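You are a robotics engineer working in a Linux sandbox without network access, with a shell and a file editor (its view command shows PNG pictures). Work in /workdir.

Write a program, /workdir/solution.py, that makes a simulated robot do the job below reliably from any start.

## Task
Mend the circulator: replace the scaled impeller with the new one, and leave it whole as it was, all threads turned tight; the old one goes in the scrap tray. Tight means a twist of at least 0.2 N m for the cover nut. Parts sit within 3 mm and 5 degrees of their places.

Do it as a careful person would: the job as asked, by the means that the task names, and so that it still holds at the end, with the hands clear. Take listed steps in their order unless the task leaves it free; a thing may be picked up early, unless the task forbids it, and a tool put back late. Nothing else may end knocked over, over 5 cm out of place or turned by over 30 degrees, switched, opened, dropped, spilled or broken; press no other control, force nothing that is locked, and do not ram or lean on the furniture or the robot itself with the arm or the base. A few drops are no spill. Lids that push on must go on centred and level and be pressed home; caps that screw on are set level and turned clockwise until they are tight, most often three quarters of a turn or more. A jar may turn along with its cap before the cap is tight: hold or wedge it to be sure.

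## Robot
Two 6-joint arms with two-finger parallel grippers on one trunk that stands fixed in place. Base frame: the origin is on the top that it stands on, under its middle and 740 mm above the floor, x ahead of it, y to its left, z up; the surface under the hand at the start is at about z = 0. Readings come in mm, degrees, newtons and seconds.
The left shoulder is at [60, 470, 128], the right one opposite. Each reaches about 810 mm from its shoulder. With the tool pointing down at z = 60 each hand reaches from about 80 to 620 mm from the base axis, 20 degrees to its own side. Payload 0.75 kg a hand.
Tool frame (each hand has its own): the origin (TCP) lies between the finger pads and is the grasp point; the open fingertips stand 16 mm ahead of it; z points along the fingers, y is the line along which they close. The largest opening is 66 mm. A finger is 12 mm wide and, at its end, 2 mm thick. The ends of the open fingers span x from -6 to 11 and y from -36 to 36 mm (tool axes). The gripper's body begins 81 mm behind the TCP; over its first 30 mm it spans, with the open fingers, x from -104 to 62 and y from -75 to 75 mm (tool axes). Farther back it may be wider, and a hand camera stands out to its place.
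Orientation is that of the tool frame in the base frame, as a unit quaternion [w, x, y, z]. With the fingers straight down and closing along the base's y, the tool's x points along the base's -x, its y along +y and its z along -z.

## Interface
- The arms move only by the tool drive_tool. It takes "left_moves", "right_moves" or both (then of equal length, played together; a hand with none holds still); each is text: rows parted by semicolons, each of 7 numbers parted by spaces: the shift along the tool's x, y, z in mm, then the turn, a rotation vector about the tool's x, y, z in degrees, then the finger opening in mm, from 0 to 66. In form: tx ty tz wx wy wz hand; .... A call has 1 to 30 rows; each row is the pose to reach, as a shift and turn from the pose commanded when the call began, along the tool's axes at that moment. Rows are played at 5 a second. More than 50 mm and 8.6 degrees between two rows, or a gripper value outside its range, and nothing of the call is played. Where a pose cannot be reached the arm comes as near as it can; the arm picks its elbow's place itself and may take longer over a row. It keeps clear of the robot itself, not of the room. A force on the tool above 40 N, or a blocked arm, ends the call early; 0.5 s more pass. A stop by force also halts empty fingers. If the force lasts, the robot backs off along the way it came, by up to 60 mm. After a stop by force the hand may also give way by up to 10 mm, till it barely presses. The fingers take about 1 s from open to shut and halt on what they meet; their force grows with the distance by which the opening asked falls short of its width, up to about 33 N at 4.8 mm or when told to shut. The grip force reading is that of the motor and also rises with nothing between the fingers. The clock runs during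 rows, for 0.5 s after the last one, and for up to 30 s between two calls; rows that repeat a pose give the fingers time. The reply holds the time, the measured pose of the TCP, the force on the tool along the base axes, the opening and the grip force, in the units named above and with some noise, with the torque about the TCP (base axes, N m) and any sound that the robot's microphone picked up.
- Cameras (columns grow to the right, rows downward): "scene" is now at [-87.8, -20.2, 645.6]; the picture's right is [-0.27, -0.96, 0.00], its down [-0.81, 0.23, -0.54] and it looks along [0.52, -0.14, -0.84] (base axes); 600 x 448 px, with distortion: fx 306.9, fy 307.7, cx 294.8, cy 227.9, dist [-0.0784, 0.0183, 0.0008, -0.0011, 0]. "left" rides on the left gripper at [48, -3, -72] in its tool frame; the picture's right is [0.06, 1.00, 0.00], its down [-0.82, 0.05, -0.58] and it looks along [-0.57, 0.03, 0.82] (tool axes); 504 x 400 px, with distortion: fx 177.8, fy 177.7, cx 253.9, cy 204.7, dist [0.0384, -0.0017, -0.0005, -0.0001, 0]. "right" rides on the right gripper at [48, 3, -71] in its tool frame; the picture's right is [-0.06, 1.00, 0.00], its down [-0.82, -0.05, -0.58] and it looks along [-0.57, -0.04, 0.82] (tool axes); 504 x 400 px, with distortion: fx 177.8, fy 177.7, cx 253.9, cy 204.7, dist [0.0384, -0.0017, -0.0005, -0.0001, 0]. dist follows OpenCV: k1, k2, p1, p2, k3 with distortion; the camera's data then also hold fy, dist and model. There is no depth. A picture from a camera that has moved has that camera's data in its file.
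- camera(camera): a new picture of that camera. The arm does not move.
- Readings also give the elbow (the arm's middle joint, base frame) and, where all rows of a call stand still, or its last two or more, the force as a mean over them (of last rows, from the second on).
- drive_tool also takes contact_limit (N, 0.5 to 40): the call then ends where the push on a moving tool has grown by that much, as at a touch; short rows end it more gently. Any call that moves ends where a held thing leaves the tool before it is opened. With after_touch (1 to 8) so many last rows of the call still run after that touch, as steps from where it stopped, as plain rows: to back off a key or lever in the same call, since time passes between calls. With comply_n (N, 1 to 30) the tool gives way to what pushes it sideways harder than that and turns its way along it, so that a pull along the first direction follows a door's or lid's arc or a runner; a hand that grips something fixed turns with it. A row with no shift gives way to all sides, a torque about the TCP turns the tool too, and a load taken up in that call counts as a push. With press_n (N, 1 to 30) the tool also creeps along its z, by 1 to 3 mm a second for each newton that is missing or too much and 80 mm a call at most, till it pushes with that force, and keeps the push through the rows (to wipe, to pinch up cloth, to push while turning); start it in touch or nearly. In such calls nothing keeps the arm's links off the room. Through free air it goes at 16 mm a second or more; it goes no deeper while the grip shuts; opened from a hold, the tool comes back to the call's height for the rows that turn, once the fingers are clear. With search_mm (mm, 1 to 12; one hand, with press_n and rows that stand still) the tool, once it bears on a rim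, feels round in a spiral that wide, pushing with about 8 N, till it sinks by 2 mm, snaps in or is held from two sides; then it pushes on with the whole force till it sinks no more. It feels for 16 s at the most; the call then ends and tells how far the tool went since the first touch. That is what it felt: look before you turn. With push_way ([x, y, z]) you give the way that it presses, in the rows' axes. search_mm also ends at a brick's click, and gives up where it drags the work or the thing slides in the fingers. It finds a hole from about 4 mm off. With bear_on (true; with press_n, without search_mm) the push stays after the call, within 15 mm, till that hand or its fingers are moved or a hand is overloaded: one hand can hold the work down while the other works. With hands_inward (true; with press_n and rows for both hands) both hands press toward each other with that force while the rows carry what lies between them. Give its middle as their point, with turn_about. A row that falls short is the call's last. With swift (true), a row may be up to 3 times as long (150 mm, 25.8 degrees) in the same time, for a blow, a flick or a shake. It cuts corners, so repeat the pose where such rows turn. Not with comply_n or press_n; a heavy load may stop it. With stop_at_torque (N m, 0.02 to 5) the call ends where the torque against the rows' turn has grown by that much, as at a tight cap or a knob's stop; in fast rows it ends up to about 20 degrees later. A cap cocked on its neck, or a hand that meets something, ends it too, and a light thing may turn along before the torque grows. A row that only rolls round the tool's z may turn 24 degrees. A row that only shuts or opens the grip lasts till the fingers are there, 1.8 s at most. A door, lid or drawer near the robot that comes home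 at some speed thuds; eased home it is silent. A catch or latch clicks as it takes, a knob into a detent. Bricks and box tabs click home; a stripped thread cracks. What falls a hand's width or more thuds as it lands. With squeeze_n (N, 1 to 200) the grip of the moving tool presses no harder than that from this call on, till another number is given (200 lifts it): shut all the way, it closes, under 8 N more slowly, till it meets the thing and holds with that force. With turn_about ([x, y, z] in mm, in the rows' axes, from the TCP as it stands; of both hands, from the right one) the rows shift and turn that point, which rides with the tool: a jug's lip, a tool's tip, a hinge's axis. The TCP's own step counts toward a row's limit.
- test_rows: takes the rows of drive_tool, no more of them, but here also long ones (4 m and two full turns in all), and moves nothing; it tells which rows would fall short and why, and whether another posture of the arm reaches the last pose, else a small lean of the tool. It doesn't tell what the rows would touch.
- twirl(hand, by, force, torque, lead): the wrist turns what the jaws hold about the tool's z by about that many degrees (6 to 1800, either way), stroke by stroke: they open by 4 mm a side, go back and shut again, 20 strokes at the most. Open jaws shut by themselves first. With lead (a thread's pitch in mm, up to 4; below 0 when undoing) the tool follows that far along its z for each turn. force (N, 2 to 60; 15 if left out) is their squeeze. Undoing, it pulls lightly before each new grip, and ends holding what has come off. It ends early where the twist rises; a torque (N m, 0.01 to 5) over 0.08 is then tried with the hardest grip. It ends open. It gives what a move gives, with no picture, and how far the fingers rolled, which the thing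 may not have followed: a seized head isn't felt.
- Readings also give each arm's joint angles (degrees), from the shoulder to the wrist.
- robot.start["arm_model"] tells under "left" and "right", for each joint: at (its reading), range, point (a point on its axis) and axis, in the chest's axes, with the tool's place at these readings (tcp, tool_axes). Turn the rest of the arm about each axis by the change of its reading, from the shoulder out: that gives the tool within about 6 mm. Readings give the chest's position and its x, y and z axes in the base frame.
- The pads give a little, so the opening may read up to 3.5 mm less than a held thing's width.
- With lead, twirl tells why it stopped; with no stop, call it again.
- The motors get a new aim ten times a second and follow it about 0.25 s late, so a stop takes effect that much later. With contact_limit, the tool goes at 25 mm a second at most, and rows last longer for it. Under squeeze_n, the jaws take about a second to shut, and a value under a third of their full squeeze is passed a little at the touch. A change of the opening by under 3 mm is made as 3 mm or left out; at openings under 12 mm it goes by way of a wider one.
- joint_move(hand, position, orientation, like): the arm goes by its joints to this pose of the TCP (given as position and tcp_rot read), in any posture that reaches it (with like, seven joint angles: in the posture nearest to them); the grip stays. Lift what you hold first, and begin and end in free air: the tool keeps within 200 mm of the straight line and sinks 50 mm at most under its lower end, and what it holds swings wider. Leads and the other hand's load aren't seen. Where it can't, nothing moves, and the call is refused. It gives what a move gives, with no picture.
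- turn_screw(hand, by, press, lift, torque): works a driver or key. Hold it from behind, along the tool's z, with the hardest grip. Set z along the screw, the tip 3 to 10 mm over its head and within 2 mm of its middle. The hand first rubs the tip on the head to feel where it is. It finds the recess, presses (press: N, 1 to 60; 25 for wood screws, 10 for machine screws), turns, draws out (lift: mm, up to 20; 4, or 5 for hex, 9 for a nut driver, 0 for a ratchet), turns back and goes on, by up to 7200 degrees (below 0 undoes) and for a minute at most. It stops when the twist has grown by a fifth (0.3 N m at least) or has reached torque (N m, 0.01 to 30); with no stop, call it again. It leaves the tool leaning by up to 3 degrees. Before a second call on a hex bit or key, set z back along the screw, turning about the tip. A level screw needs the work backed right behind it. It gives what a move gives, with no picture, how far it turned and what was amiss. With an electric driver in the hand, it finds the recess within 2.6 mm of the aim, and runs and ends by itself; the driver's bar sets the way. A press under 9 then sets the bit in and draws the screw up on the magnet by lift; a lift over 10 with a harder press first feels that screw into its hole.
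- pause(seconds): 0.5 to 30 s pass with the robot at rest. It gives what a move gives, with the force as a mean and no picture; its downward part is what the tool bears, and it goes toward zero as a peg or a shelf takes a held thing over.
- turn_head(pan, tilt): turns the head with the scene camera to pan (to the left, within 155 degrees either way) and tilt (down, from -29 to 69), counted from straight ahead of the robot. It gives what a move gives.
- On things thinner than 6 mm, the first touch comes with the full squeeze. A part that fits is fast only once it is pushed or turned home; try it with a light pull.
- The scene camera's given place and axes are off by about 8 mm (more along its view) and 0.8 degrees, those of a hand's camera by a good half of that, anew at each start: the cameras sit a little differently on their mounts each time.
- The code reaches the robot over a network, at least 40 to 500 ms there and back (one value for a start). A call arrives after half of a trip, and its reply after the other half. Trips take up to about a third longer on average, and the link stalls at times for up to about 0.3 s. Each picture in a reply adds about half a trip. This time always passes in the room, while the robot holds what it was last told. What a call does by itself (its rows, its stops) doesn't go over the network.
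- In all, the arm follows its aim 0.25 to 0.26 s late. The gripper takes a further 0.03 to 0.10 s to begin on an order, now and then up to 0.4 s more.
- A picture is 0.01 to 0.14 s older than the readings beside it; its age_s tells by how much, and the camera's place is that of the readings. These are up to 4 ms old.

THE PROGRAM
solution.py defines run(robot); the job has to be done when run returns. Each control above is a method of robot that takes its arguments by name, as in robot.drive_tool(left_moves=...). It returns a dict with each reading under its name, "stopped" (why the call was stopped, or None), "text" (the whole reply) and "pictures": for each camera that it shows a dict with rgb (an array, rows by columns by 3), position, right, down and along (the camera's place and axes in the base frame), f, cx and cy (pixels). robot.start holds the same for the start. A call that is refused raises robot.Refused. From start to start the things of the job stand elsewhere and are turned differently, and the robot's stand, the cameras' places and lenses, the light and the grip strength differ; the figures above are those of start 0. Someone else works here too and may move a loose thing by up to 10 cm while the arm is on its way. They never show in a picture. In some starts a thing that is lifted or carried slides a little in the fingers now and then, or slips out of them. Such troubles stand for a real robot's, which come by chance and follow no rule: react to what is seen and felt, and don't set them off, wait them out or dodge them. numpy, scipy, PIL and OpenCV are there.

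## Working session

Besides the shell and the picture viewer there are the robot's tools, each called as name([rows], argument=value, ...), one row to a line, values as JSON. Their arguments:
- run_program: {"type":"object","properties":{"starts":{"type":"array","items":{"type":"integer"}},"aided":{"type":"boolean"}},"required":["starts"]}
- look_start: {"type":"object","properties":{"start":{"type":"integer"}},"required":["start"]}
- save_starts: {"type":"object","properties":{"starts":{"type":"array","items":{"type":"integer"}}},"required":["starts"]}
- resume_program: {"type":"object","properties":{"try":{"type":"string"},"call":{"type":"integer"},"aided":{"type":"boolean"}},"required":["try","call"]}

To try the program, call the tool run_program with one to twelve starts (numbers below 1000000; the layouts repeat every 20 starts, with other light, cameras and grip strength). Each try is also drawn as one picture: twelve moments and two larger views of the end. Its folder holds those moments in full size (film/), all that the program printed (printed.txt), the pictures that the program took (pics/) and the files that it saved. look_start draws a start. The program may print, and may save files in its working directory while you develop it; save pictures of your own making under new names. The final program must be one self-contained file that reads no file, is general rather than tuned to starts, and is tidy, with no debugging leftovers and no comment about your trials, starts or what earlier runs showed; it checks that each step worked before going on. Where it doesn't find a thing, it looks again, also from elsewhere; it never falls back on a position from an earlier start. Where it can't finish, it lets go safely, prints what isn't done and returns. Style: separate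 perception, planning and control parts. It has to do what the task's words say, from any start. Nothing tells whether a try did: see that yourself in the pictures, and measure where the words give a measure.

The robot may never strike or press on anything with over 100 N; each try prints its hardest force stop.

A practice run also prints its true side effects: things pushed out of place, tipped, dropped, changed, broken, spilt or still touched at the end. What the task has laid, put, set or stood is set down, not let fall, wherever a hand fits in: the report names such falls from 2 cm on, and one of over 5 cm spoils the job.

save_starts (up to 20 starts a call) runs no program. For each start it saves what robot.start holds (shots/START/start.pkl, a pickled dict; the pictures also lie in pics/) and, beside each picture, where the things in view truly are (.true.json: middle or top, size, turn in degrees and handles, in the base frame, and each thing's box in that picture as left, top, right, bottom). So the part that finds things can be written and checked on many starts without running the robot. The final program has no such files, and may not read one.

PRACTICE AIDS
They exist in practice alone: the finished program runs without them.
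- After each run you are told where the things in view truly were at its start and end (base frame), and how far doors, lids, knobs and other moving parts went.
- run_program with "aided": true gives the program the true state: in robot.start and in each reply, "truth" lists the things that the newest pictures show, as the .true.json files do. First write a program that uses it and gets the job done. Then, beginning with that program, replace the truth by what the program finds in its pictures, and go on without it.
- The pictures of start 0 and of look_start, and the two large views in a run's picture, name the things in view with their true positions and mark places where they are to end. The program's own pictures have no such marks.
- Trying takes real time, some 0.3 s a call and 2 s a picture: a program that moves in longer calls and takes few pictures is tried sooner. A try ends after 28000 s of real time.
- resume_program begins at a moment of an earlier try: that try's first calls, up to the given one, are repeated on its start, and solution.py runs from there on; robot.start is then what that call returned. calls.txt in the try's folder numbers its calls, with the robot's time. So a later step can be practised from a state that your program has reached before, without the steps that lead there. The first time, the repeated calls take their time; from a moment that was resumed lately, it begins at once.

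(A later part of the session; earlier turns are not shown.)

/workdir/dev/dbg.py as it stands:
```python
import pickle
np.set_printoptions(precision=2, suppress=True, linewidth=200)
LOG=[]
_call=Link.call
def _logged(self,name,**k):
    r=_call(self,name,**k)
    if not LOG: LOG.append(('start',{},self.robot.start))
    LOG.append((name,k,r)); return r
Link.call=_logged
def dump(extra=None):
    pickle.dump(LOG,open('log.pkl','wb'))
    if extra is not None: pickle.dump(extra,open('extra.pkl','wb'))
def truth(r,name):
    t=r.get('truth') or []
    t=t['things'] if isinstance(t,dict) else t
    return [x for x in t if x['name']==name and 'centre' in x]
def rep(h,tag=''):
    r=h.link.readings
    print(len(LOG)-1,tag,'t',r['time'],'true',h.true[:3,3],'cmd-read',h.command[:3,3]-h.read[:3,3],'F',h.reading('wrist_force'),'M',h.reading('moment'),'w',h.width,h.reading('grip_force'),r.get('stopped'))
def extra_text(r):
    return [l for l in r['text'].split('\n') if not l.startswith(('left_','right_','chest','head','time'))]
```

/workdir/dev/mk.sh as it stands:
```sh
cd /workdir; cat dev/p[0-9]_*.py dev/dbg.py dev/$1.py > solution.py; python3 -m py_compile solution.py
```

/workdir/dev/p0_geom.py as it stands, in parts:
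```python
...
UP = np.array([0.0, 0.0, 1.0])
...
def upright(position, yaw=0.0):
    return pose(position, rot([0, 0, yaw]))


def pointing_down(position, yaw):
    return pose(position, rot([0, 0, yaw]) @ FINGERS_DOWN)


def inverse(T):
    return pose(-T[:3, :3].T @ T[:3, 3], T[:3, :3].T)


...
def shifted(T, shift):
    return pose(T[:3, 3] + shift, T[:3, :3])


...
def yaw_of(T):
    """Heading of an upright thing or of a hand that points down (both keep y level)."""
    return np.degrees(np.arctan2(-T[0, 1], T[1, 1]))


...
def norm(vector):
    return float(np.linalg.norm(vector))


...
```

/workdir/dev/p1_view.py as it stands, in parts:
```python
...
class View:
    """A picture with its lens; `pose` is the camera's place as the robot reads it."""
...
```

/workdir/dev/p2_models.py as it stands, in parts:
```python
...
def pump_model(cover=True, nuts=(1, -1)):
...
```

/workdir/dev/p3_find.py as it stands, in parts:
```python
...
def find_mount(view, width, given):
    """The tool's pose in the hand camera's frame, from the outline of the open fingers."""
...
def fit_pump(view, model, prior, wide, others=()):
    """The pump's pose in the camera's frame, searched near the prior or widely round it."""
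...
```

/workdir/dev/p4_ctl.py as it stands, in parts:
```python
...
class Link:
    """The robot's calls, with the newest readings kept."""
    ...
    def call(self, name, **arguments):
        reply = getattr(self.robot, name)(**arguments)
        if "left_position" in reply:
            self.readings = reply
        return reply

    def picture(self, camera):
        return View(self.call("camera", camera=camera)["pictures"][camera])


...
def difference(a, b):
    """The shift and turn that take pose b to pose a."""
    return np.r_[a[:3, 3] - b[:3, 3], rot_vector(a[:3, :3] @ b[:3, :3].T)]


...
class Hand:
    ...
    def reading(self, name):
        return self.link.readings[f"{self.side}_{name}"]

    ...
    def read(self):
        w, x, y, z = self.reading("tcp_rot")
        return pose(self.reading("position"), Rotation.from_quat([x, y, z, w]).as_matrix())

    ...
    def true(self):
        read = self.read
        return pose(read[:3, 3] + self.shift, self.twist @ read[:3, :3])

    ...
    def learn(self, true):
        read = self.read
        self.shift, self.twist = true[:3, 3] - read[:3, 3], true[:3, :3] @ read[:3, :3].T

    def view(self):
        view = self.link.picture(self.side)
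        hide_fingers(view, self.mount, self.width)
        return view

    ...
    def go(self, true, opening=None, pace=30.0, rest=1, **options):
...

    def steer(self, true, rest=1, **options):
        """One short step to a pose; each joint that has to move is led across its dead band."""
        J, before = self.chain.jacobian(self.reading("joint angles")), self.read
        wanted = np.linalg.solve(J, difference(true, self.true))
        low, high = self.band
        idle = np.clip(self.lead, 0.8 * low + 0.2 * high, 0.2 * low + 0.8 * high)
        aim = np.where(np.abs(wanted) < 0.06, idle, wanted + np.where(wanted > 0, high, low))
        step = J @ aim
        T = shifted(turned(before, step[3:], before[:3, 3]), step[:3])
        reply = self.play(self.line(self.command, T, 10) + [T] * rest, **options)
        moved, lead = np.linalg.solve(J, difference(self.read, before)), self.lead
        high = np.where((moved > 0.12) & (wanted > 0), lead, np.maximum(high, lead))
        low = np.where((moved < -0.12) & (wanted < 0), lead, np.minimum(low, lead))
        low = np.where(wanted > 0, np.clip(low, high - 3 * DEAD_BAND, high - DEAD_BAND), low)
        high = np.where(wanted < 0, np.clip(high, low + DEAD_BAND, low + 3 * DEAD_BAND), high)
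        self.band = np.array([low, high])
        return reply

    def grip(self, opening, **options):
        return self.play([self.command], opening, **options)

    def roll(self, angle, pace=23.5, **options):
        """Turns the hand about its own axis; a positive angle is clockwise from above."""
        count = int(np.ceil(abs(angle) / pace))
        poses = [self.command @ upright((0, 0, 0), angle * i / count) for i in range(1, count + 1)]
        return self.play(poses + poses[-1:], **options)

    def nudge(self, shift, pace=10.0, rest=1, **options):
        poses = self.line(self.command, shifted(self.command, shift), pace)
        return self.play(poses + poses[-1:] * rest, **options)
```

```bash
cd /workdir; ls runs/006_start10/film runs/006_start10/pics; python3 -c "
import cv2;print(cv2.imread('runs/006_start10/film.png').shape)"
```

```text
runs/006_start10/film:
00_0s.png
01_12s.png
02_28s.png
03_38s.png
04_49s.png
05_71s.png
06_84s.png
07_103s.png
08_117s.png
09_130s.png
10_155s.png
11_169s.png

runs/006_start10/pics:
000_left.json
000_left.png
000_right.json
000_right.png
000_scene.json
000_scene.png
005_right.json
005_right.png
009_right.json
009_right.png
016_right.json
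016_right.png
022_right.json
022_right.png
130_right.json
130_right.png
134_right.json
134_right.png
(1000, 1280, 3)
```

View /workdir/runs/006_start10/film.png

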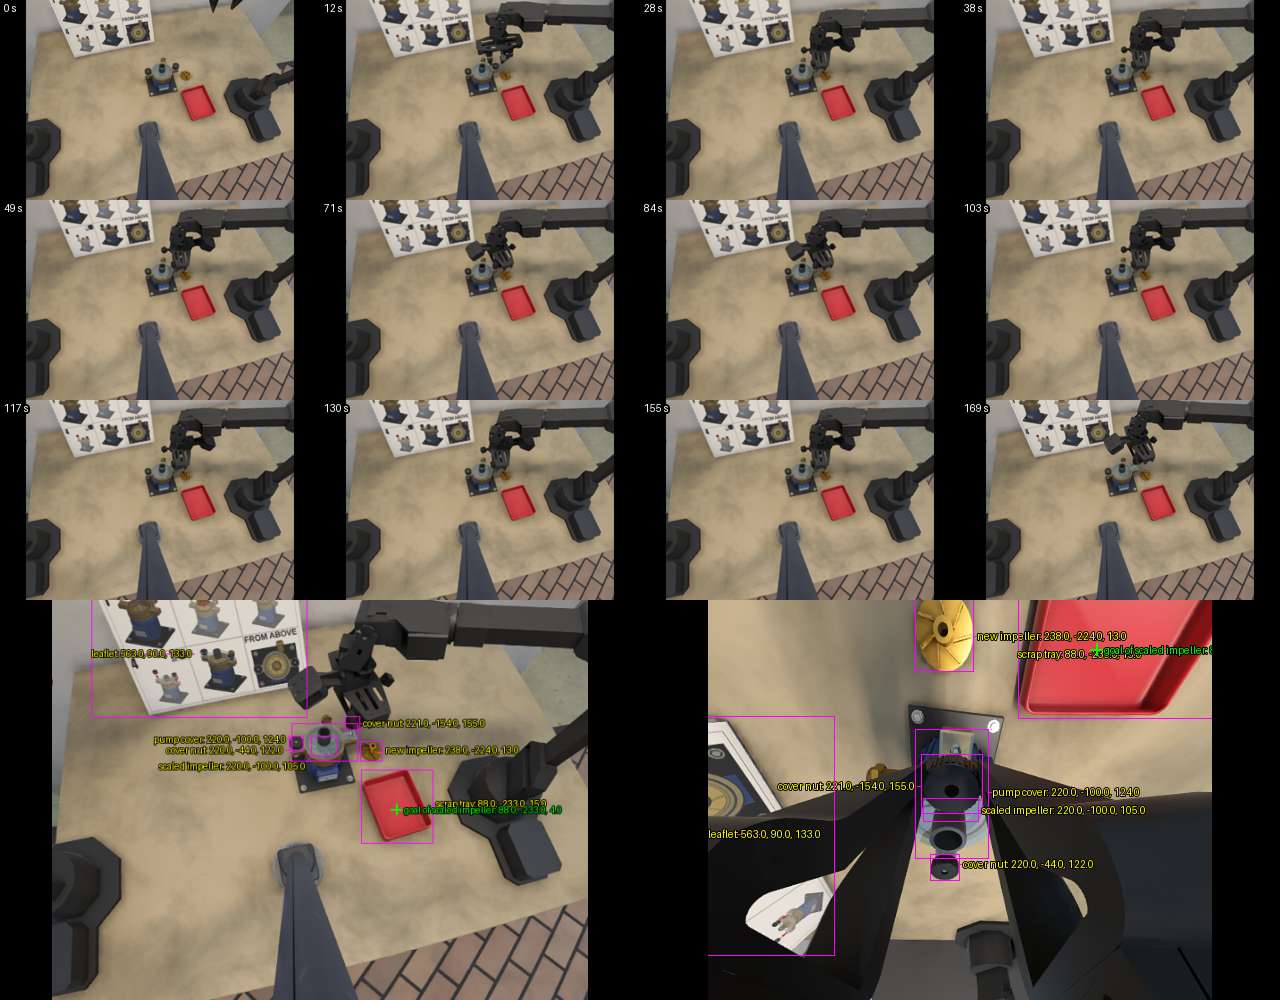

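```bash
cd /workdir; python3 - <<'EOF'
s=open('/workdir/dev/p4_ctl.py').read()
s=s.replace("def steer(self, true, rest=1, **options):","def steer(self, true, rest=1, free=True, **options):")
s=s.replace("""        moved, lead = np.linalg.solve(J, difference(self.read, before)), self.lead
""","""        if not free:
            return reply
        moved, lead = np.linalg.solve(J, difference(self.read, before)), self.lead
""")
open('/workdir/dev/p4_ctl.py','w').write(s)
EOF
cat > dev/e6.py <<'EOF'
def run(robot):
    link=Link(robot); H={s:Hand(link,s) for s in ('left','right')}; out=[]
    try:
        c=truth(robot.start,'pump cover')[0]['centre']; W=upright((c[0],c[1],0)); m=pump_model()
        new=np.array(truth(robot.start,'new impeller')[0]['centre']); new[2]=0
        for s,h in H.items():
            f=find_mount(View(robot.start['pictures'][s]),h.width,h.mount); h.mount=f.T
        home=lambda s:pointing_down((280,330 if s=='left' else -330,330),0)
        for s,h in H.items(): h.go(home(s))
        link.picture('scene')
        s='left' if c[1]>=0 else 'right'; h=H[s]; sg=1 if s=='left' else -1
        def tr(name): return [(x['centre'],x['yaw'],x['tilt']) for x in truth(LOG[-1][2],name)]
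        def snap(tag):
            v=h.view(); out.append((tag,len(LOG)-1,h.side,h.true,h.mount,h.width)); return v
        def look(m,wide=False,tag='pump'):
            v=snap(tag); f=fit_pump(v,m,inverse(h.camera)@W,wide); o=h.true
            if f.score>0.5: h.learn(W@inverse(f.T)@h.mount)
            print('look',tag,round(f.score,2),difference(h.true,o))
        def settle(T,n=7,stop=True):
            for i in range(n):
                d=difference(T,h.true)
                if stop and norm(d[:2])<0.7 and abs(d[2])<1.2 and norm(d[3:5])<.7: break
                h.steer(T)
        def down(P,z,Y):
            z0=h.true[2,3]
            for zz in np.linspace(z0,z,int(np.ceil((z0-z)/9))+1)[1:]:
                h.steer(pointing_down(P+(0,0,zz),Y)); settle(pointing_down(P+(0,0,zz),Y),3)
        def touch(P,zmin,Y):
            n=0
            while h.true[2,3]>zmin and n<2:
                z=h.true[2,3]; h.steer(pointing_down(P+(0,0,z-4),Y),free=False); rep(h,'touch')
                n=n+1 if z-h.true[2,3]<1.2 else 0
        def park(P,zc,Y,tag):
            p=h.true[:3,3]; h.go(pointing_down((p[0],p[1],200),Y)); snap(tag+' held'); h.go(pointing_down(P+(0,0,200),Y)); h.go(pointing_down(P+(0,0,zc+18),Y)); snap(tag+' held')
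            touch(P,zc-12,Y); snap(tag+' held down'); h.grip(45); snap(tag+' free')
            for d,y in (((0,0,30),0),((0,0,60),30),((20,10,60),-30),((-25,0,90),0)):
                h.go(pointing_down(P+(0,0,zc)+d,Y+y)); snap(tag+' free')
            h.go(pointing_down(P+(0,0,200),Y))
        p=np.array([c[0],c[1]+sg*35,205.]); h.go(pointing_down(p,0)); look(m,True)
        left=[1,-1]
        spots=[np.array([c[0]-30,c[1]+sg*170,0.]),np.array([c[0]+40,c[1]+sg*170,0.]),np.array([c[0]+100,c[1]+sg*230,0.])] if sg>0 else [np.array([330,-330,0.]),np.array([390,-300,0.]),np.array([410,-170,0.])]
        for k,side in enumerate((sg,-sg)):
            N=np.array([c[0],c[1]+side*56,0.]); Y=-130 if sg>0 else -90
            h.go(pointing_down(N+(0,0,200),0),38);h.go(pointing_down(N+(0,0,165),0),38); look(m)
            h.roll(-Y); settle(pointing_down(N+(0,0,160),Y)); look(m)
            down(N,135,Y)
            for j in range(10):
                h.grip(0); h.roll(-228)
                if j<9:
                    h.nudge((0,0,0.63),rest=0); h.grip(34); h.roll(228)
            rep(h,'undone'); h.roll(228+Y)
            for z in (150,165): h.steer(pointing_down(N+(0,0,z),0),free=False); rep(h,'up'); snap('nut held')
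            print(tr('cover nut'))
            left.remove(side); m=pump_model(nuts=tuple(left))
            park(spots[k],21,0,'nut'); print(tr('cover nut'))
        N=np.array([c[0],c[1],0.]); 
        h.go(pointing_down(N+(0,0,200),0),40); look(m); h.go(pointing_down(N+(0,0,170),0),40); settle(pointing_down(N+(0,0,168),0)); look(m); down(N,135,0); look(m); h.grip(0); rep(h,'cover'); snap('cover held')
        for z in (143,151,159,167,175): h.steer(pointing_down(N+(0,0,z),0),free=False); rep(h,'up'); print(tr('pump cover')); snap('cover held')
        park(spots[2],29,0,'cover'); m=pump_model(False,())
        h.go(pointing_down(N+(0,0,200),0),30); look(m,tag='open')
        for d,y in (((20,0,170),0),((0,20,160),40),((0,-10,160),-50),((0,0,150),0)):
            h.go(pointing_down(N+d,y)); look(m,tag='open')
        settle(pointing_down(N+(0,0,145),0)); down(N,122,0); look(m,tag='open'); h.grip(0); rep(h,'imp'); snap('old held')
        for z in (130,138,146,154,165): h.steer(pointing_down(N+(0,0,z),0),free=False); rep(h,'up'); print(tr('scaled impeller'),extra_text(link.readings)); snap('old held')
        park(np.array([180,330,0.]) if sg>0 else np.array([260,-380,0.]),30,0,'old')
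        h.go(pointing_down(N+(0,0,200),0),50); look(m,tag='empty')
        for d,y in (((20,0,170),0),((0,20,160),40),((0,-10,160),-50),((35,0,150),0),((30,0,130),0),((0,0,140),0)):
            h.go(pointing_down(N+d,y)); look(m,tag='empty')
        h.go(pointing_down(N+(0,0,200),0),50)
        for d,y in (((0,0,200),0),((0,0,130),0),((10,0,90),30),((0,0,70),0)):
            h.go(pointing_down(new+d,y)); snap('new free')
        h.go(pointing_down(new+(0,0,200),0)); h.go(home(s))
        if sg>0:
            h=H['right']; link.call('turn_head',pan=-38,tilt=25)
            for y in (0,52,142,-38):
                h.go(pointing_down((250,-280,380),y),30); link.picture('scene'); out.append(('shape',len(LOG)-1,h.side,h.true,h.mount,h.width))
    finally: dump(out)
EOF
sh dev/mk.sh e6
```

```text
(no output)
```

run_program(starts=[0,10], aided=true)

```text
start 0: the program ran to its end; ended at 449 s after 372 calls; force stops 22, the hardest at 49 N; side effects: none; picture: runs/007_start0/film.png
truly, at the start (base frame, mm): new impeller middle [194.0, -33.0, 13.0], turned 66.0 degrees; pump cover middle [270.0, 100.0, 124.0], turned -90.0 degrees; cover nut middle [270.0, 156.0, 122.0], turned -90.0 degrees; cover nut middle [270.0, 44.0, 122.0], turned -90.0 degrees; scaled impeller middle [270.0, 100.0, 105.0], turned -90.0 degrees; scrap tray top [267.0, -172.0, 4.0], turned 152.0 degrees; scrap tray middle [267.0, -172.0, 15.0], turned 152.0 degrees; leaflet middle [592.0, 248.0, 133.0], turned -96.0 degrees
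truly, at the end (base frame, mm): new impeller middle [194.0, -33.0, 13.0], turned 66.0 degrees; pump cover middle [269.0, 101.0, 124.0], turned -90.0 degrees; scaled impeller middle [270.0, 100.0, 105.0], turned -90.0 degrees; scrap tray top [267.0, -172.0, 4.0], turned 152.0 degrees; scrap tray middle [267.0, -172.0, 15.0], turned 152.0 degrees; leaflet middle [592.0, 248.0, 133.0], turned -96.0 degrees
None
[([270.0, 100.0, 105.0], -90.0, 0)] ["left joints allow a turn about the tool's z of: [230.0, -110.0]", 'stops so far: 22, the hardest at 49 N']
307 up t 379.2 true [275.9   99.07 159.69] cmd-read [-5.44  0.17 -6.97] F [-1.7, 5.1, 2.6] M [-0.18, -0.19, -0.09] w 0.4 1.1 None
[([270.0, 100.0, 105.0], -90.0, 0)] ["left joints allow a turn about the tool's z of: [230.0, -110.0]", 'stops so far: 22, the hardest at 49 N']
314 touch t 386.1 true [179.5  328.97  44.09] cmd-read [-1.27  2.99 -0.09] F [-0.3, -0.5, 2.8] M [0.1, -0.01, 0.1] w 0.0 0.1 None
315 touch t 387.1 true [181.2  328.67  40.89] cmd-read [-2.16  4.05 -0.96] F [-0.8, -1.3, 4.0] M [0.07, 0.14, 0.02] w 0.0 0.0 None
316 touch t 388.1 true [181.   328.77  38.39] cmd-read [-2.37  3.59 -1.67] F [0.4, -1.0, 3.6] M [0.1, 0.07, -0.12] w 0.0 0.0 None
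317 touch t 389.0 true [181.4  328.37  35.79] cmd-read [-2.83  3.94 -1.56] F [0.1, -1.3, 3.6] M [0.1, 0.07, -0.1] w 0.0 0.0 None
318 touch t 390.0 true [181.   329.17  33.59] cmd-read [-2.43  3.14 -1.96] F [1.0, 0.8, 4.6] M [0.12, 0.05, -0.12] w 0.0 0.0 None
319 touch t 391.0 true [180.1  328.07  31.09] cmd-read [-2.12  3.69 -1.65] F [-0.3, -1.2, 3.8] M [0.1, 0.06, 0.01] w 0.0 0.0 None
320 touch t 391.9 true [181.   328.27  28.49] cmd-read [-2.    4.45 -1.56] F [-0.2, -1.7, 3.3] M [0.03, 0.12, -0.05] w 0.0 0.0 None
321 touch t 392.9 true [180.9  328.67  26.09] cmd-read [-2.03  3.94 -1.76] F [0.1, -0.8, 4.5] M [0.04, 0.12, -0.1] w 0.0 0.0 None
322 touch t 393.9 true [180.8  328.67  24.09] cmd-read [-2.99  2.99 -2.16] F [0.5, 0.8, 2.3] M [-0.08, -0.08, -0.04] w 0.0 0.0 None
323 touch t 394.8 true [181.1  328.97  21.69] cmd-read [-2.99  2.96 -1.76] F [0.7, 0.4, 1.9] M [-0.03, -0.15, 0.04] w 0.0 0.1 None
324 touch t 395.8 true [180.8  328.97  20.19] cmd-read [-2.8   2.85 -2.65] F [0.7, -0.2, 3.7] M [0.12, 0.09, 0.04] w 0.0 0.0 None
325 touch t 396.7 true [180.4  327.97  18.89] cmd-read [-2.15  4.06 -2.84] F [-0.9, -2.1, 4.3] M [0.12, 0.06, 0.03] w 0.0 0.0 None
326 touch t 397.7 true [181.4  328.07  17.89] cmd-read [-2.57  4.51 -3.16] F [-0.1, -1.0, 3.2] M [0.07, 0.15, -0.06] w 0.0 0.0 None
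look empty 0.8 [ 0.23 -0.22 -0.18  0.17 -0.27  0.27]
look empty 0.75 [-0.11  0.03 -0.17 -0.03 -0.04 -0.07]
look empty 0.79 [ 0.15  0.32 -0.24  0.13 -0.11 -0.06]
look empty 0.75 [-0.16 -0.07  0.06  0.03  0.19  0.21]
look empty 0.77 [ 0.09  0.23 -0.12 -0.08  0.08 -0.29]
look empty 0.76 [ 0.29 -0.16 -0.21  0.2   0.24  0.01]
look empty 0.72 [-0.81 -0.15  0.29 -0.26 -0.24 -0.18]

start 10: the program ran to its end; ended at 465 s after 336 calls; force stops 24, the hardest at 59 N; side effects: none; picture: runs/007_start10/film.png
truly, at the start (base frame, mm): new impeller middle [238.0, -224.0, 13.0], turned 73.0 degrees; pump cover middle [220.0, -100.0, 124.0], turned -90.0 degrees; cover nut middle [220.0, -44.0, 122.0], turned -90.0 degrees; cover nut middle [220.0, -156.0, 122.0], turned -90.0 degrees; scaled impeller middle [220.0, -100.0, 105.0], turned -90.0 degrees; scrap tray top [88.0, -233.0, 4.0], turned 5.0 degrees; scrap tray middle [88.0, -233.0, 15.0], turned 5.0 degrees
truly, at the end (base frame, mm): new impeller middle [238.0, -224.0, 13.0], turned 73.0 degrees; pump cover middle [219.0, -101.0, 124.0], turned -90.0 degrees; cover nut middle [220.0, -44.0, 128.0], turned -132.0 degrees; cover nut middle [220.0, -156.0, 128.0], turned -104.0 degrees; scaled impeller middle [220.0, -100.0, 105.0], turned -90.0 degrees; scrap tray top [88.0, -233.0, 4.0], turned 5.0 degrees; scrap tray middle [88.0, -233.0, 15.0], turned 5.0 degrees; leaflet middle [563.0, 90.0, 133.0], turned -89.0 degrees
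24 -0.02 -0.15 -0.06]
281 imp t 408.4 true [221.56 -91.76 141.61] cmd-read [  5.95 -11.46 -19.37] F [-2.1, 3.5, 16.8] M [0.09, -0.15, -0.03] w 5.5 33.0 None
283 up t 410.4 true [221.66 -91.86 141.51] cmd-read [  3.11 -23.74 -38.49] F [-1.0, 7.3, 30.6] M [0.48, -0.14, 0.11] w 5.5 33.3 None
[([220.0, -100.0, 105.0], -90.0, 0)] ["right joints allow a turn about the tool's z of: [100.0, -240.0]", 'stops so far: 14, the hardest at 48 N']
285 up t 412.1 true [221.56 -91.76 141.51] cmd-read [  5.5  -18.61 -24.18] F [-2.2, 5.9, 14.5] M [0.75, -0.25, -0.09] w 5.5 33.7 None
[([220.0, -100.0, 105.0], -90.0, 0)] ["right joints allow a turn about the tool's z of: [100.0, -240.0]", 'stops so far: 14, the hardest at 48 N']
287 up t 414.0 true [221.46 -91.76 141.71] cmd-read [  5.2  -18.89  -1.22] F [3.1, 21.7, -6.6] M [0.96, -0.34, -0.3] w 5.5 32.9 None
[([220.0, -100.0, 105.0], -90.0, 0)] ["right joints allow a turn about the tool's z of: [100.0, -240.0]", 'stops so far: 14, the hardest at 48 N']
289 up t 415.5 true [221.46 -91.96 146.11] cmd-read [  6.71 -19.34   2.39] F [2.0, 19.1, -13.9] M [0.92, -0.48, -0.16] w 5.5 32.9 None
[([220.0, -100.0, 105.0], -90.0, 0)] ["right joints allow a turn about the tool's z of: [100.0, -240.0]", 'stops so far: 14, the hardest at 48 N']
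291 up t 417.2 true [221.06 -91.56 147.61] cmd-read [  7.15 -19.66  11.89] F [0.4, 18.8, -28.9] M [0.93, -0.73, -0.17] w 5.5 32.8 None
[([220.0, -100.0, 105.0], -90.0, 0)] ["right joints allow a turn about the tool's z of: [100.0, -240.0]", 'stops so far: 14, the hardest at 48 N']
298 touch t 423.3 true [219.96 -92.86 147.91] cmd-read [0. 0. 0.] F [-1.4, -5.1, -3.5] M [0.05, -0.04, 0.1] w 5.2 33.2 stopped in row 4 (right hand): the force on the tool passed its limit at 44 N (the readings are from after the stop); the commanded pose is now the measured one
299 touch t 424.9 true [219.76 -93.16 147.91] cmd-read [0. 0. 0.] F [-2.3, -4.4, -4.3] M [0.01, -0.03, 0.1] w 5.5 32.9 stopped in row 4 (right hand): the force on the tool passed its limit at 42 N (the readings are from after the stop); the commanded pose is now the measured one
look empty 0.86 [ 0.5   0.28 -0.04 -0.01  0.14 -0.06]
look empty 0.82 [ 0.01 -0.07 -0.22 -0.04  0.02  0.04]
look empty 0.81 [-0.13 -0.08  0.22  0.24  0.22  0.06]
look empty 0.74 [ 0.13 -0.34 -0.07 -0.39 -0.35  0.09]
look empty 0.78 [ 0.32  0.32 -0.44  0.18  0.2  -0.08]
look empty 0.73 [-0.36  0.05  0.04 -0.1   0.07 -0.04]
look empty 0.76 [-0.36 -0.15  0.34  0.18 -0.02  0.02]
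```

```bash
cd /workdir; for s in 0 10; do cut -c1-260 runs/007_start$s/printed.txt | grep -v touch | head -42; echo; done
```

```text
look pump 0.85 [-0.78 -5.95  1.05 -1.   -2.17  3.22]
look pump 0.83 [ 0.09  0.86 -0.16  0.16  0.04 -0.24]
look pump 0.79 [ 0.2  -0.76 -0.37  0.45 -0.33 -0.07]
70 undone t 104.8 true [270.21 155.15 140.82] cmd-read [ 0.46 -2.62  0.25] F [-1.3, 2.9, 4.7] M [0.02, -0.04, -0.12] w 24.8 33.5 None
72 up t 107.8 true [270.11 155.35 140.82] cmd-read [ 0.58 -0.98 18.11] F [-4.6, 5.1, -28.5] M [-0.31, -0.13, 0.16] w 24.8 32.7 None
74 up t 109.0 true [268.71 155.25 149.12] cmd-read [ 2.   -0.84 24.81] F [-2.2, 2.7, -31.3] M [-0.31, -0.04, -0.01] w 24.4 33.1 None
[([270.0, 156.0, 128.0], -70.0, 0), ([270.0, 44.0, 122.0], -90.0, 0)]
[([270.0, 156.0, 128.0], -75.0, 0), ([270.0, 44.0, 122.0], -90.0, 0)]
look pump 0.82 [-0.87 -0.83 -0.41 -0.61  0.49  0.45]
look pump 0.8 [-0.11  0.07  0.45  0.11 -0.25 -0.09]
165 undone t 230.0 true [270.13  43.89 142.06] cmd-read [ 0.7  -1.61  0.7 ] F [-1.3, 6.0, 0.7] M [-0.09, -0.03, -0.12] w 24.8 33.3 None
167 up t 233.0 true [270.03  43.99 141.86] cmd-read [-2.17 -3.04 18.75] F [-3.0, 6.1, -16.2] M [-0.28, 0.13, 0.14] w 24.8 33.6 None
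169 up t 234.3 true [269.13  43.99 146.66] cmd-read [ 0.03 -2.37 28.94] F [-3.7, 6.8, -27.7] M [-0.19, 0.03, -0.14] w 24.1 32.6 None
[([270.0, 156.0, 128.0], -75.0, 0), ([270.0, 44.0, 128.0], -73.0, 0)]
[([270.0, 156.0, 128.0], -75.0, 0), ([270.0, 44.0, 128.0], -75.0, 0)]
look pump 0.84 [ 0.43  0.39  0.24 -0.08 -0.04  0.01]
look pump 0.83 [-0.38  0.02 -0.17  0.1   0.05 -0.22]
look pump 0.85 [ 0.32 -0.18 -0.18 -0.13  0.02 -0.16]
219 cover t 282.9 true [269.6  100.52 135.15] cmd-read [-0.88  0.88  4.35] F [6.0, -10.4, -0.6] M [0.16, 0.06, 0.1] w 26.0 32.7 None
221 up t 284.1 true [270.2  100.62 140.85] cmd-read [-0.51 -2.9  10.49] F [0.6, 1.2, -9.7] M [-0.49, -0.02, -0.11] w 26.0 33.3 None
[([270.0, 101.0, 130.0], -90.0, 0)]
223 up t 285.1 true [270.1  100.82 141.15] cmd-read [ 0.71 -2.3  18.19] F [-4.2, 6.6, -26.2] M [-0.43, -0.15, -0.03] w 26.0 33.0 None
[([270.0, 101.0, 130.0], -90.0, 0)]
225 up t 286.2 true [269.8  100.82 142.95] cmd-read [ 0.98 -2.3  24.38] F [-3.7, 6.8, -33.2] M [-0.38, -0.17, -0.08] w 26.0 32.6 None
[([270.0, 101.0, 130.0], -90.0, 0)]
227 up t 287.2 true [269.2  100.82 148.65] cmd-read [ 0.39 -2.94 26.65] F [-4.0, 7.9, -33.5] M [-0.43, 0.0, -0.06] w 26.0 32.9 None
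[([270.0, 101.0, 130.0], -90.0, 0)]
229 up t 288.3 true [268.5  100.82 153.55] cmd-read [ 2.09 -2.22 29.75] F [-3.1, 5.9, -34.2] M [-0.45, -0.06, 0.0] w 26.2 32.8 None
[([270.0, 101.0, 130.0], -90.0, 0)]
look open 0.82 [-0.24  0.05  0.37  0.11 -0.07  0.29]
look open 0.82 [ 0.29  0.25 -0.44  0.08  0.15 -0.02]
look open 0.82 [ 0.13 -0.04  0.07 -0.02 -0.19 -0.14]
look open 0.74 [-0.4   0.02 -0.07 -0.07  0.05  0.1 ]
look open 0.75 [ 0.07 -0.16  0.59 -0.09  0.17 -0.06]
look open 0.77 [ 0.04  0.13 -0.07 -0.08  0.14 -0.09]
297 imp t 370.6 true [279.1   94.27 160.79] cmd-read [ 0.  -0.2 -0.2] F [-1.6, 2.9, -0.2] M [0.04, 0.03, -0.03] w 0.0 24.2 None
299 up t 372.5 true [279.9   93.07 159.69] cmd-read [0. 0. 0.] F [1.3, -3.3, 0.9] M [0.01, 0.05, -0.01] w 0.0 0.0 stopped in row 7 (left hand): the force on the tool passed its limit at 45 N (the readings are from after the stop); the commanded pose is now the
[([270.0, 100.0, 105.0], -90.0, 0)] ["left joints allow a turn about the tool's z of: [230.0, -120.0]", 'stops so far: 21, the hardest at 49 N', 'stopped in row 7 (left hand): the force on the tool passed its limit at 45 N (the readings are from after the stop
301 up t 374.7 true [280.    93.07 159.49] cmd-read [0. 0. 0.] F [1.3, -2.4, 1.1] M [0.12, -0.03, 0.08] w 0.0 0.2 stopped in row 7 (left hand): the force on the tool passed its limit at 41 N (the readings are from after the stop); the commanded pose is now the
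[([270.0, 100.0, 105.0], -90.0, 0)] ["left joints allow a turn about the tool's z of: [230.0, -120.0]", 'stops so far: 22, the hardest at 49 N', 'stopped in row 7 (left hand): the force on the tool passed its limit at 41 N (the readings are from after the stop
303 up t 376.5 true [280.2   92.97 159.49] cmd-read [ -9.42   5.75 -42.27] F [-2.9, 7.6, 34.5] M [-0.07, -0.29, -0.17] w 0.0 0.0 None
[([270.0, 100.0, 105.0], -90.0, 0)] ["left joints allow a turn about the tool's z of: [230.0, -110.0]", 'stops so far: 22, the hardest at 49 N']

look pump 0.87 [ 0.8   0.73  0.95  0.52 -0.8   2.88]
look pump 0.82 [-0.07 -0.4  -0.59  0.12  0.13  0.32]
look pump 0.83 [-0.1   0.42  0.   -0.18 -0.02 -0.19]
64 undone t 110.2 true [ 220.13 -155.94  136.67] cmd-read [-1.82 -0.2   0.84] F [-0.4, -0.2, 0.6] M [0.15, -0.12, -0.09] w 24.8 32.3 None
66 up t 113.8 true [ 220.63 -155.74  137.87] cmd-read [-2.29  3.57 19.31] F [-0.4, -2.2, -26.7] M [0.32, -0.3, 0.07] w 24.8 32.4 None
68 up t 115.6 true [ 219.13 -155.74  146.07] cmd-read [-0.16  3.2  26.1 ] F [0.7, 2.0, -32.6] M [0.35, -0.24, 0.03] w 24.2 33.1 None
[([220.0, -44.0, 122.0], -90.0, 0), ([220.0, -156.0, 128.0], -106.0, 0)]
[([220.0, -44.0, 122.0], -90.0, 0), ([220.0, -156.0, 128.0], -104.0, 0)]
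look pump 0.83 [ 0.02  0.39  0.82  0.28 -0.03 -0.28]
look pump 0.78 [-0.57 -0.13 -0.06 -0.12 -0.07  0.31]
160 undone t 257.9 true [220.99 -45.28 146.43] cmd-read [-0.83  2.63  1.44] F [0.7, -2.1, 3.8] M [-0.3, 0.09, -0.09] w 24.5 32.7 None
162 up t 261.1 true [218.09 -44.18 146.23] cmd-read [4.78 1.41 2.11] F [-5.3, -13.2, 0.3] M [0.21, 0.03, 0.11] w 24.5 33.1 None
164 up t 263.1 true [217.69 -44.08 147.53] cmd-read [ 5.02  0.9  27.38] F [-4.3, -6.3, -26.0] M [0.46, 0.02, 0.06] w 24.5 32.8 None
[([220.0, -44.0, 128.0], -125.0, 0), ([220.0, -156.0, 128.0], -104.0, 0)]
[([220.0, -44.0, 128.0], -133.0, 0), ([220.0, -156.0, 128.0], -104.0, 0)]
look pump 0.83 [ 0.57 -0.14  0.07 -0.02  0.03 -0.14]
look pump 0.83 [-0.2   0.08 -0.19  0.12  0.02  0.02]
look pump 0.83 [-0.11 -0.21 -0.58 -0.01  0.19  0.02]
210 cover t 317.0 true [ 219.95 -101.26  133.23] cmd-read [ 0.12 -1.18 -2.76] F [-1.9, -2.5, 0.5] M [0.0, -0.16, -0.08] w 26.0 33.3 None
212 up t 318.9 true [ 219.75 -101.46  138.83] cmd-read [ 1.15  1.82 11.54] F [1.1, -0.2, -12.4] M [0.57, -0.11, 0.18] w 26.0 33.4 None
[([220.0, -101.0, 130.0], -90.0, 0)]
214 up t 320.4 true [ 219.65 -101.46  139.03] cmd-read [ 1.13  1.74 19.35] F [-1.9, -3.1, -27.4] M [0.42, -0.27, -0.02] w 26.0 33.1 None
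[([220.0, -101.0, 130.0], -90.0, 0)]
216 up t 321.9 true [ 219.35 -101.06  142.93] cmd-read [ 1.35  1.36 23.45] F [-3.9, -4.6, -33.2] M [0.48, -0.21, -0.04] w 26.2 32.7 None
[([220.0, -101.0, 130.0], -90.0, 0)]
218 up t 323.6 true [ 218.65 -100.96  148.43] cmd-read [ 2.11  1.16 25.96] F [-3.2, -3.4, -33.8] M [0.54, -0.03, -0.16] w 26.2 33.3 None
[([220.0, -101.0, 130.0], -90.0, 0)]
220 up t 325.1 true [ 218.05 -101.06  153.83] cmd-read [0. 0. 0.] F [-1.3, -2.8, -2.8] M [0.01, 0.07, 0.06] w 26.2 33.3 stopped in row 2 (right hand): the force on the tool passed its limit at 40 N (the readings are from after the stop); the commanded pose is 
[([220.0, -101.0, 130.0], -90.0, 0)]
look open 0.82 [ 0.26  0.28  0.48 -0.12 -0.27 -0.06]
look open 0.82 [-0.01  0.02 -0.12 -0.09 -0.05  0.1 ]
look open 0.86 [-0.18  0.08  0.07  0.28  0.17 -0.03]
look open 0.71 [-0.01 -0.08  0.12 -0.38 -0.22  0.01]
look open 0.79 [-0.3  -0.13 -0.11  0.24  0.16  0.05]
look open 0.8 [ 0.04 -0.07  0.24 -0.02 -0.15 -0.06]
281 imp t 408.4 true [221.56 -91.76 141.61] cmd-read [  5.95 -11.46 -19.37] F [-2.1, 3.5, 16.8] M [0.09, -0.15, -0.03] w 5.5 33.0 None
283 up t 410.4 true [221.66 -91.86 141.51] cmd-read [  3.11 -23.74 -38.49] F [-1.0, 7.3, 30.6] M [0.48, -0.14, 0.11] w 5.5 33.3 None
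[([220.0, -100.0, 105.0], -90.0, 0)] ["right joints allow a turn about the tool's z of: [100.0, -240.0]", 'stops so far: 14, the hardest at 48 N']
285 up t 412.1 true [221.56 -91.76 141.51] cmd-read [  5.5  -18.61 -24.18] F [-2.2, 5.9, 14.5] M [0.75, -0.25, -0.09] w 5.5 33.7 None
[([220.0, -100.0, 105.0], -90.0, 0)] ["right joints allow a turn about the tool's z of: [100.0, -240.0]", 'stops so far: 14, the hardest at 48 N']
287 up t 414.0 true [221.46 -91.76 141.71] cmd-read [  5.2  -18.89  -1.22] F [3.1, 21.7, -6.6] M [0.96, -0.34, -0.3] w 5.5 32.9 None
[([220.0, -100.0, 105.0], -90.0, 0)] ["right joints allow a turn about the tool's z of: [100.0, -240.0]", 'stops so far: 14, the hardest at 48 N']
```

```bash
cd /workdir; python3 - <<'EOF'
s=open('/workdir/dev/p4_ctl.py').read()
s=s.replace("def steer(self, true, rest=1, free=True, **options):","def steer(self, true, rest=1, **options):")
s=s.replace("""        if not free:
            return reply
""","")
s=s.rstrip()+'''

    def slide(self, true, step=4.0, push=6.0):
        """Straight up or down to a pose in short steps; False where something holds the tool back."""
        way = np.sign(true[2, 3] - self.true[2, 3])
        friction, band = 4.0, self.band
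        for _ in range(40):
            before = self.true[2, 3]
            left = way * (true[2, 3] - before)
            if left < 0.8:
                return True
            self.steer(shifted(true, -way * UP * max(left - step, 0)))
            against = -way * self.reading("wrist_force")[2]
            if way * (self.true[2, 3] - before) > 0.6 * min(left, step):
                friction, band = max(against, 2.0), self.band
            elif against > friction + push:
                break
        self.band = band
        self.steer(self.true)
        return False


'''
open('/workdir/dev/p4_ctl.py','w').write(s)
s=open('/workdir/dev/e6.py').read()
a=s.index("        def down("); b=s.index("        def park(")
s=s[:a]+'''        def down(P,z,Y):
            ok=h.slide(pointing_down(P+(0,0,z),Y),8); settle(pointing_down(P+(0,0,z),Y),3); assert ok
        def touch(P,zmin,Y):
            ok=h.slide(pointing_down(P+(0,0,zmin),Y)); rep(h,f'touch {not ok}')
        def up(P,z,Y):
            ok=h.slide(pointing_down(P+(0,0,z),Y),6,10); rep(h,f'up {ok}'); assert ok
'''+s[b:]
s=s.replace("""rep(h,'undone'); h.roll(228+Y)
            for z in (150,165): h.steer(pointing_down(N+(0,0,z),0),free=False); rep(h,'up'); snap('nut held')""","""rep(h,'undone')
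            for z in (150,165): up(N,z,yaw_of(h.true)); snap('nut held')
            h.roll(228+Y)""")
s=s.replace("for z in (143,151,159,167,175): h.steer(pointing_down(N+(0,0,z),0),free=False); rep(h,'up');","for z in (143,159,175): up(N,z,0);")
s=s.replace("for z in (130,138,146,154,165): h.steer(pointing_down(N+(0,0,z),0),free=False); rep(h,'up');","for z in (130,146,165): up(N,z,0);")
s=s.replace("h.nudge((0,0,0.63),rest=0); h.grip(34); h.roll(228)","h.nudge((0,0,0.63),rest=0); h.grip(34); h.roll(228); T=pointing_down(N+(0,0,135+.63*(j+1)),Y)\n                    if abs(difference(T,h.true)[2])>1.5: settle(T,2)")
open('/workdir/dev/e6.py','w').write(s)
EOF
sh dev/mk.sh e6
```

```text
(no output)
```

run_program(starts=[0,10], aided=true)

```text
start 0: the program ran to its end; ended at 399 s after 342 calls; force stops 0; side effects: none; picture: runs/008_start0/film.png
truly, at the start (base frame, mm): new impeller middle [194.0, -33.0, 13.0], turned 66.0 degrees; pump cover middle [270.0, 100.0, 124.0], turned -90.0 degrees; cover nut middle [270.0, 156.0, 122.0], turned -90.0 degrees; cover nut middle [270.0, 44.0, 122.0], turned -90.0 degrees; scaled impeller middle [270.0, 100.0, 105.0], turned -90.0 degrees; scrap tray top [267.0, -172.0, 4.0], turned 152.0 degrees; scrap tray middle [267.0, -172.0, 15.0], turned 152.0 degrees; leaflet middle [592.0, 248.0, 133.0], turned -96.0 degrees
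truly, at the end (base frame, mm): new impeller middle [194.0, -33.0, 13.0], turned 66.0 degrees; scrap tray top [267.0, -172.0, 4.0], turned 152.0 degrees; scrap tray middle [267.0, -172.0, 15.0], turned 152.0 degrees; leaflet middle [592.0, 248.0, 133.0], turned -96.0 degrees
5 -0.22 -0.01  0.16 -0.11]
214 cover t 273.8 true [269.71 100.38 134.33] cmd-read [-3.65  0.97 -3.53] F [2.2, -4.4, 4.6] M [0.09, 0.13, 0.13] w 26.0 33.1 None
217 up True t 276.2 true [270.41  99.58 144.23] cmd-read [-2.35 -1.79  7.58] F [-0.2, 1.3, -3.8] M [-0.1, -0.05, -0.13] w 26.0 33.1 None
[([271.0, 100.0, 134.0], -90.0, 0)]
221 up True t 279.1 true [270.21  99.48 159.33] cmd-read [-2.2  -1.31 10.24] F [0.4, -0.7, -5.8] M [-0.1, -0.09, 0.01] w 26.0 33.4 None
[([271.0, 100.0, 149.0], -90.0, 0)]
225 up True t 282.1 true [269.81  99.98 175.63] cmd-read [-1.72 -1.95  1.28] F [-4.1, 7.7, -3.9] M [-0.07, -0.07, 0.13] w 26.0 32.9 None
[([270.0, 100.0, 165.0], -90.0, 0)]
239 touch True t 295.5 true [370.01 329.78  27.63] cmd-read [-1.87  1.35 -0.56] F [2.5, 0.9, 3.7] M [-0.23, 0.12, 0.03] w 26.0 33.1 None
look open 0.87 [ 0.14 -0.02  0.56 -0.04 -0.18  0.25]
look open 0.85 [ 0.3   0.02 -0.33  0.11  0.08 -0.02]
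look open 0.86 [-0.1   0.22  0.09 -0.01 -0.23 -0.17]
look open 0.87 [-0.26 -0.03 -0.14 -0.05  0.17  0.21]
look open 0.84 [ 0.02 -0.23  0.07 -0.03  0.05 -0.16]
look open 0.87 [-0.12  0.23 -0.08  0.07  0.08 -0.22]
271 imp t 326.3 true [269.99 100.37 121.71] cmd-read [-2.03  2.41  3.33] F [-0.1, -2.7, 0.3] M [-0.08, -0.09, 0.1] w 15.1 32.8 None
274 up True t 328.7 true [269.89  99.97 130.51] cmd-read [-0.49 -1.85 10.97] F [2.3, -3.9, -4.3] M [-0.06, 0.04, -0.07] w 15.1 33.1 None
[([270.0, 100.0, 114.0], -91.0, 1)] ["left joints allow a turn about the tool's z of: [230.0, -110.0]"]
278 up True t 331.7 true [269.99 100.47 145.81] cmd-read [-0.39 -0.75 11.26] F [0.6, -1.1, -5.6] M [-0.08, -0.1, 0.01] w 15.1 33.2 None
[([270.0, 101.0, 129.0], -91.0, 1)] ["left joints allow a turn about the tool's z of: [230.0, -120.0]"]
283 up True t 335.6 true [271.09 100.67 165.71] cmd-read [-0.92 -1.55  8.74] F [0.1, 0.3, -5.1] M [-0.09, -0.1, -0.16] w 15.1 32.8 None
[([271.0, 101.0, 149.0], -90.0, 1)] ["left joints allow a turn about the tool's z of: [230.0, -110.0]"]
296 touch True t 348.1 true [181.49 330.47  29.21] cmd-read [-2.75  0.49 -1.01] F [-2.1, 5.7, 7.3] M [-0.24, 0.08, 0.0] w 15.1 33.5 None
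look empty 0.88 [ 0.42 -0.23  0.33 -0.06 -0.13  0.46]
look empty 0.85 [ 0.06  0.02  0.1   0.04  0.11 -0.14]
look empty 0.85 [-0.16  0.18 -0.16 -0.01 -0.25 -0.22]
look empty 0.85 [-0.18  0.01 -0.11  0.1   0.22  0.3 ]
look empty 0.87 [ 0.44 -0.12 -0.1   0.17  0.15 -0.17]
look empty 0.84 [ 0.06  0.07  0.15 -0.08  0.11 -0.1 ]
look empty 0.87 [-0.54 -0.08 -0.11 -0.24 -0.29 -0.04]

start 10: the program ran to its end; ended at 454 s after 333 calls; force stops 0; side effects: none; picture: runs/008_start10/film.png
truly, at the start (base frame, mm): new impeller middle [238.0, -224.0, 13.0], turned 73.0 degrees; pump cover middle [220.0, -100.0, 124.0], turned -90.0 degrees; cover nut middle [220.0, -44.0, 122.0], turned -90.0 degrees; cover nut middle [220.0, -156.0, 122.0], turned -90.0 degrees; scaled impeller middle [220.0, -100.0, 105.0], turned -90.0 degrees; scrap tray top [88.0, -233.0, 4.0], turned 5.0 degrees; scrap tray middle [88.0, -233.0, 15.0], turned 5.0 degrees
truly, at the end (base frame, mm): new impeller middle [238.0, -224.0, 13.0], turned 73.0 degrees; pump cover middle [410.0, -169.0, 18.0], turned -90.0 degrees; cover nut middle [390.0, -301.0, 8.0], turned -115.0 degrees; cover nut middle [330.0, -329.0, 8.0], turned -114.0 degrees; scaled impeller middle [261.0, -381.0, 13.0], turned -89.0 degrees; scrap tray top [88.0, -233.0, 4.0], turned 5.0 degrees; scrap tray middle [88.0, -233.0, 15.0], turned 5.0 degrees; leaflet middle [563.0, 90.0, 133.0], turned -89.0 degrees
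09  0.06]
212 cover t 317.1 true [ 220.07 -100.61  134.79] cmd-read [0.73 2.43 1.89] F [-3.6, -8.2, 0.1] M [0.12, -0.12, -0.09] w 26.0 32.9 None
216 up True t 321.1 true [220.47 -99.41 145.29] cmd-read [-0.68  1.21  9.81] F [1.2, 5.1, -2.8] M [-0.14, 0.0, -0.03] w 26.0 32.9 None
[([221.0, -99.0, 135.0], -90.0, 1)]
220 up True t 324.9 true [219.97 -99.51 159.99] cmd-read [ 0.26  1.37 10.5 ] F [0.0, 0.1, -5.8] M [0.12, -0.06, -0.07] w 26.0 33.3 None
[([221.0, -99.0, 149.0], -90.0, 0)]
224 up True t 328.7 true [219.97 -99.81 175.89] cmd-read [ 0.18  1.16 11.4 ] F [0.6, 0.6, -5.6] M [0.06, -0.08, 0.0] w 26.0 33.0 None
[([220.0, -100.0, 165.0], -90.0, 0)]
238 touch True t 344.9 true [ 409.97 -169.01   28.89] cmd-read [-0.55 -0.67  0.56] F [-2.9, -2.9, 1.6] M [0.29, -0.21, 0.03] w 26.0 33.0 None
look open 0.86 [-0.04 -0.01  0.53 -0.07 -0.08 -0.17]
look open 0.89 [ 0.06  0.15 -1.05 -0.22  0.01 -0.05]
look open 0.88 [-0.16 -0.04  1.03  0.3   0.09  0.15]
look open 0.89 [-0.05 -0.29 -0.17 -0.2  -0.19 -0.02]
look open 0.85 [-0.06  0.38 -0.1   0.13  0.05 -0.07]
look open 0.84 [-0.31  0.01 -0.17  0.07  0.02  0.13]
272 imp t 384.0 true [ 219.71 -100.21  122.26] cmd-read [-3.96 -0.04  4.02] F [3.7, 6.3, 1.6] M [-0.16, 0.03, 0.04] w 15.0 32.6 None
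275 up True t 387.0 true [219.61 -99.51 129.96] cmd-read [-0.99  3.01 10.32] F [-0.9, -2.1, -5.9] M [0.12, -0.02, -0.01] w 15.0 33.5 None
[([220.0, -100.0, 113.0], -90.0, 0)] ["right joints allow a turn about the tool's z of: [100.0, -240.0]"]
279 up True t 390.7 true [220.41 -99.91 146.16] cmd-read [ 0.97  1.05 11.76] F [-0.8, 0.5, -5.2] M [0.08, -0.14, -0.06] w 15.0 33.1 None
[([221.0, -100.0, 129.0], -90.0, 0)] ["right joints allow a turn about the tool's z of: [100.0, -240.0]"]
283 up True t 394.8 true [219.71 -99.81 165.76] cmd-read [-1.32  1.78 10.15] F [-0.3, -2.1, -5.6] M [0.14, 0.01, 0.07] w 15.0 33.4 None
[([221.0, -100.0, 149.0], -90.0, 0)] ["right joints allow a turn about the tool's z of: [100.0, -240.0]"]
296 touch True t 410.0 true [ 260.91 -379.51   30.36] cmd-read [-0.81 -1.61 -1.31] F [0.4, 0.9, 4.3] M [-0.01, -0.04, -0.02] w 15.0 33.4 None
look empty 0.87 [ 0.54  0.09  0.52 -0.07 -0.1  -0.13]
look empty 0.9 [-0.16 -0.06 -0.35 -0.01  0.05 -0.02]
look empty 0.87 [ 0.13 -0.09  0.25  0.07  0.18  0.16]
look empty 0.86 [-0.3  -0.13 -0.32 -0.24 -0.27 -0.08]
look empty 0.86 [ 0.34 -0.03 -0.21  0.1  -0.01  0.03]
look empty 0.86 [-0.08 -0.47 -0.06  0.82  0.23 -0.04]
look empty 0.87 [-0.26  0.53  0.22 -0.71 -0.03  0.02]
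```

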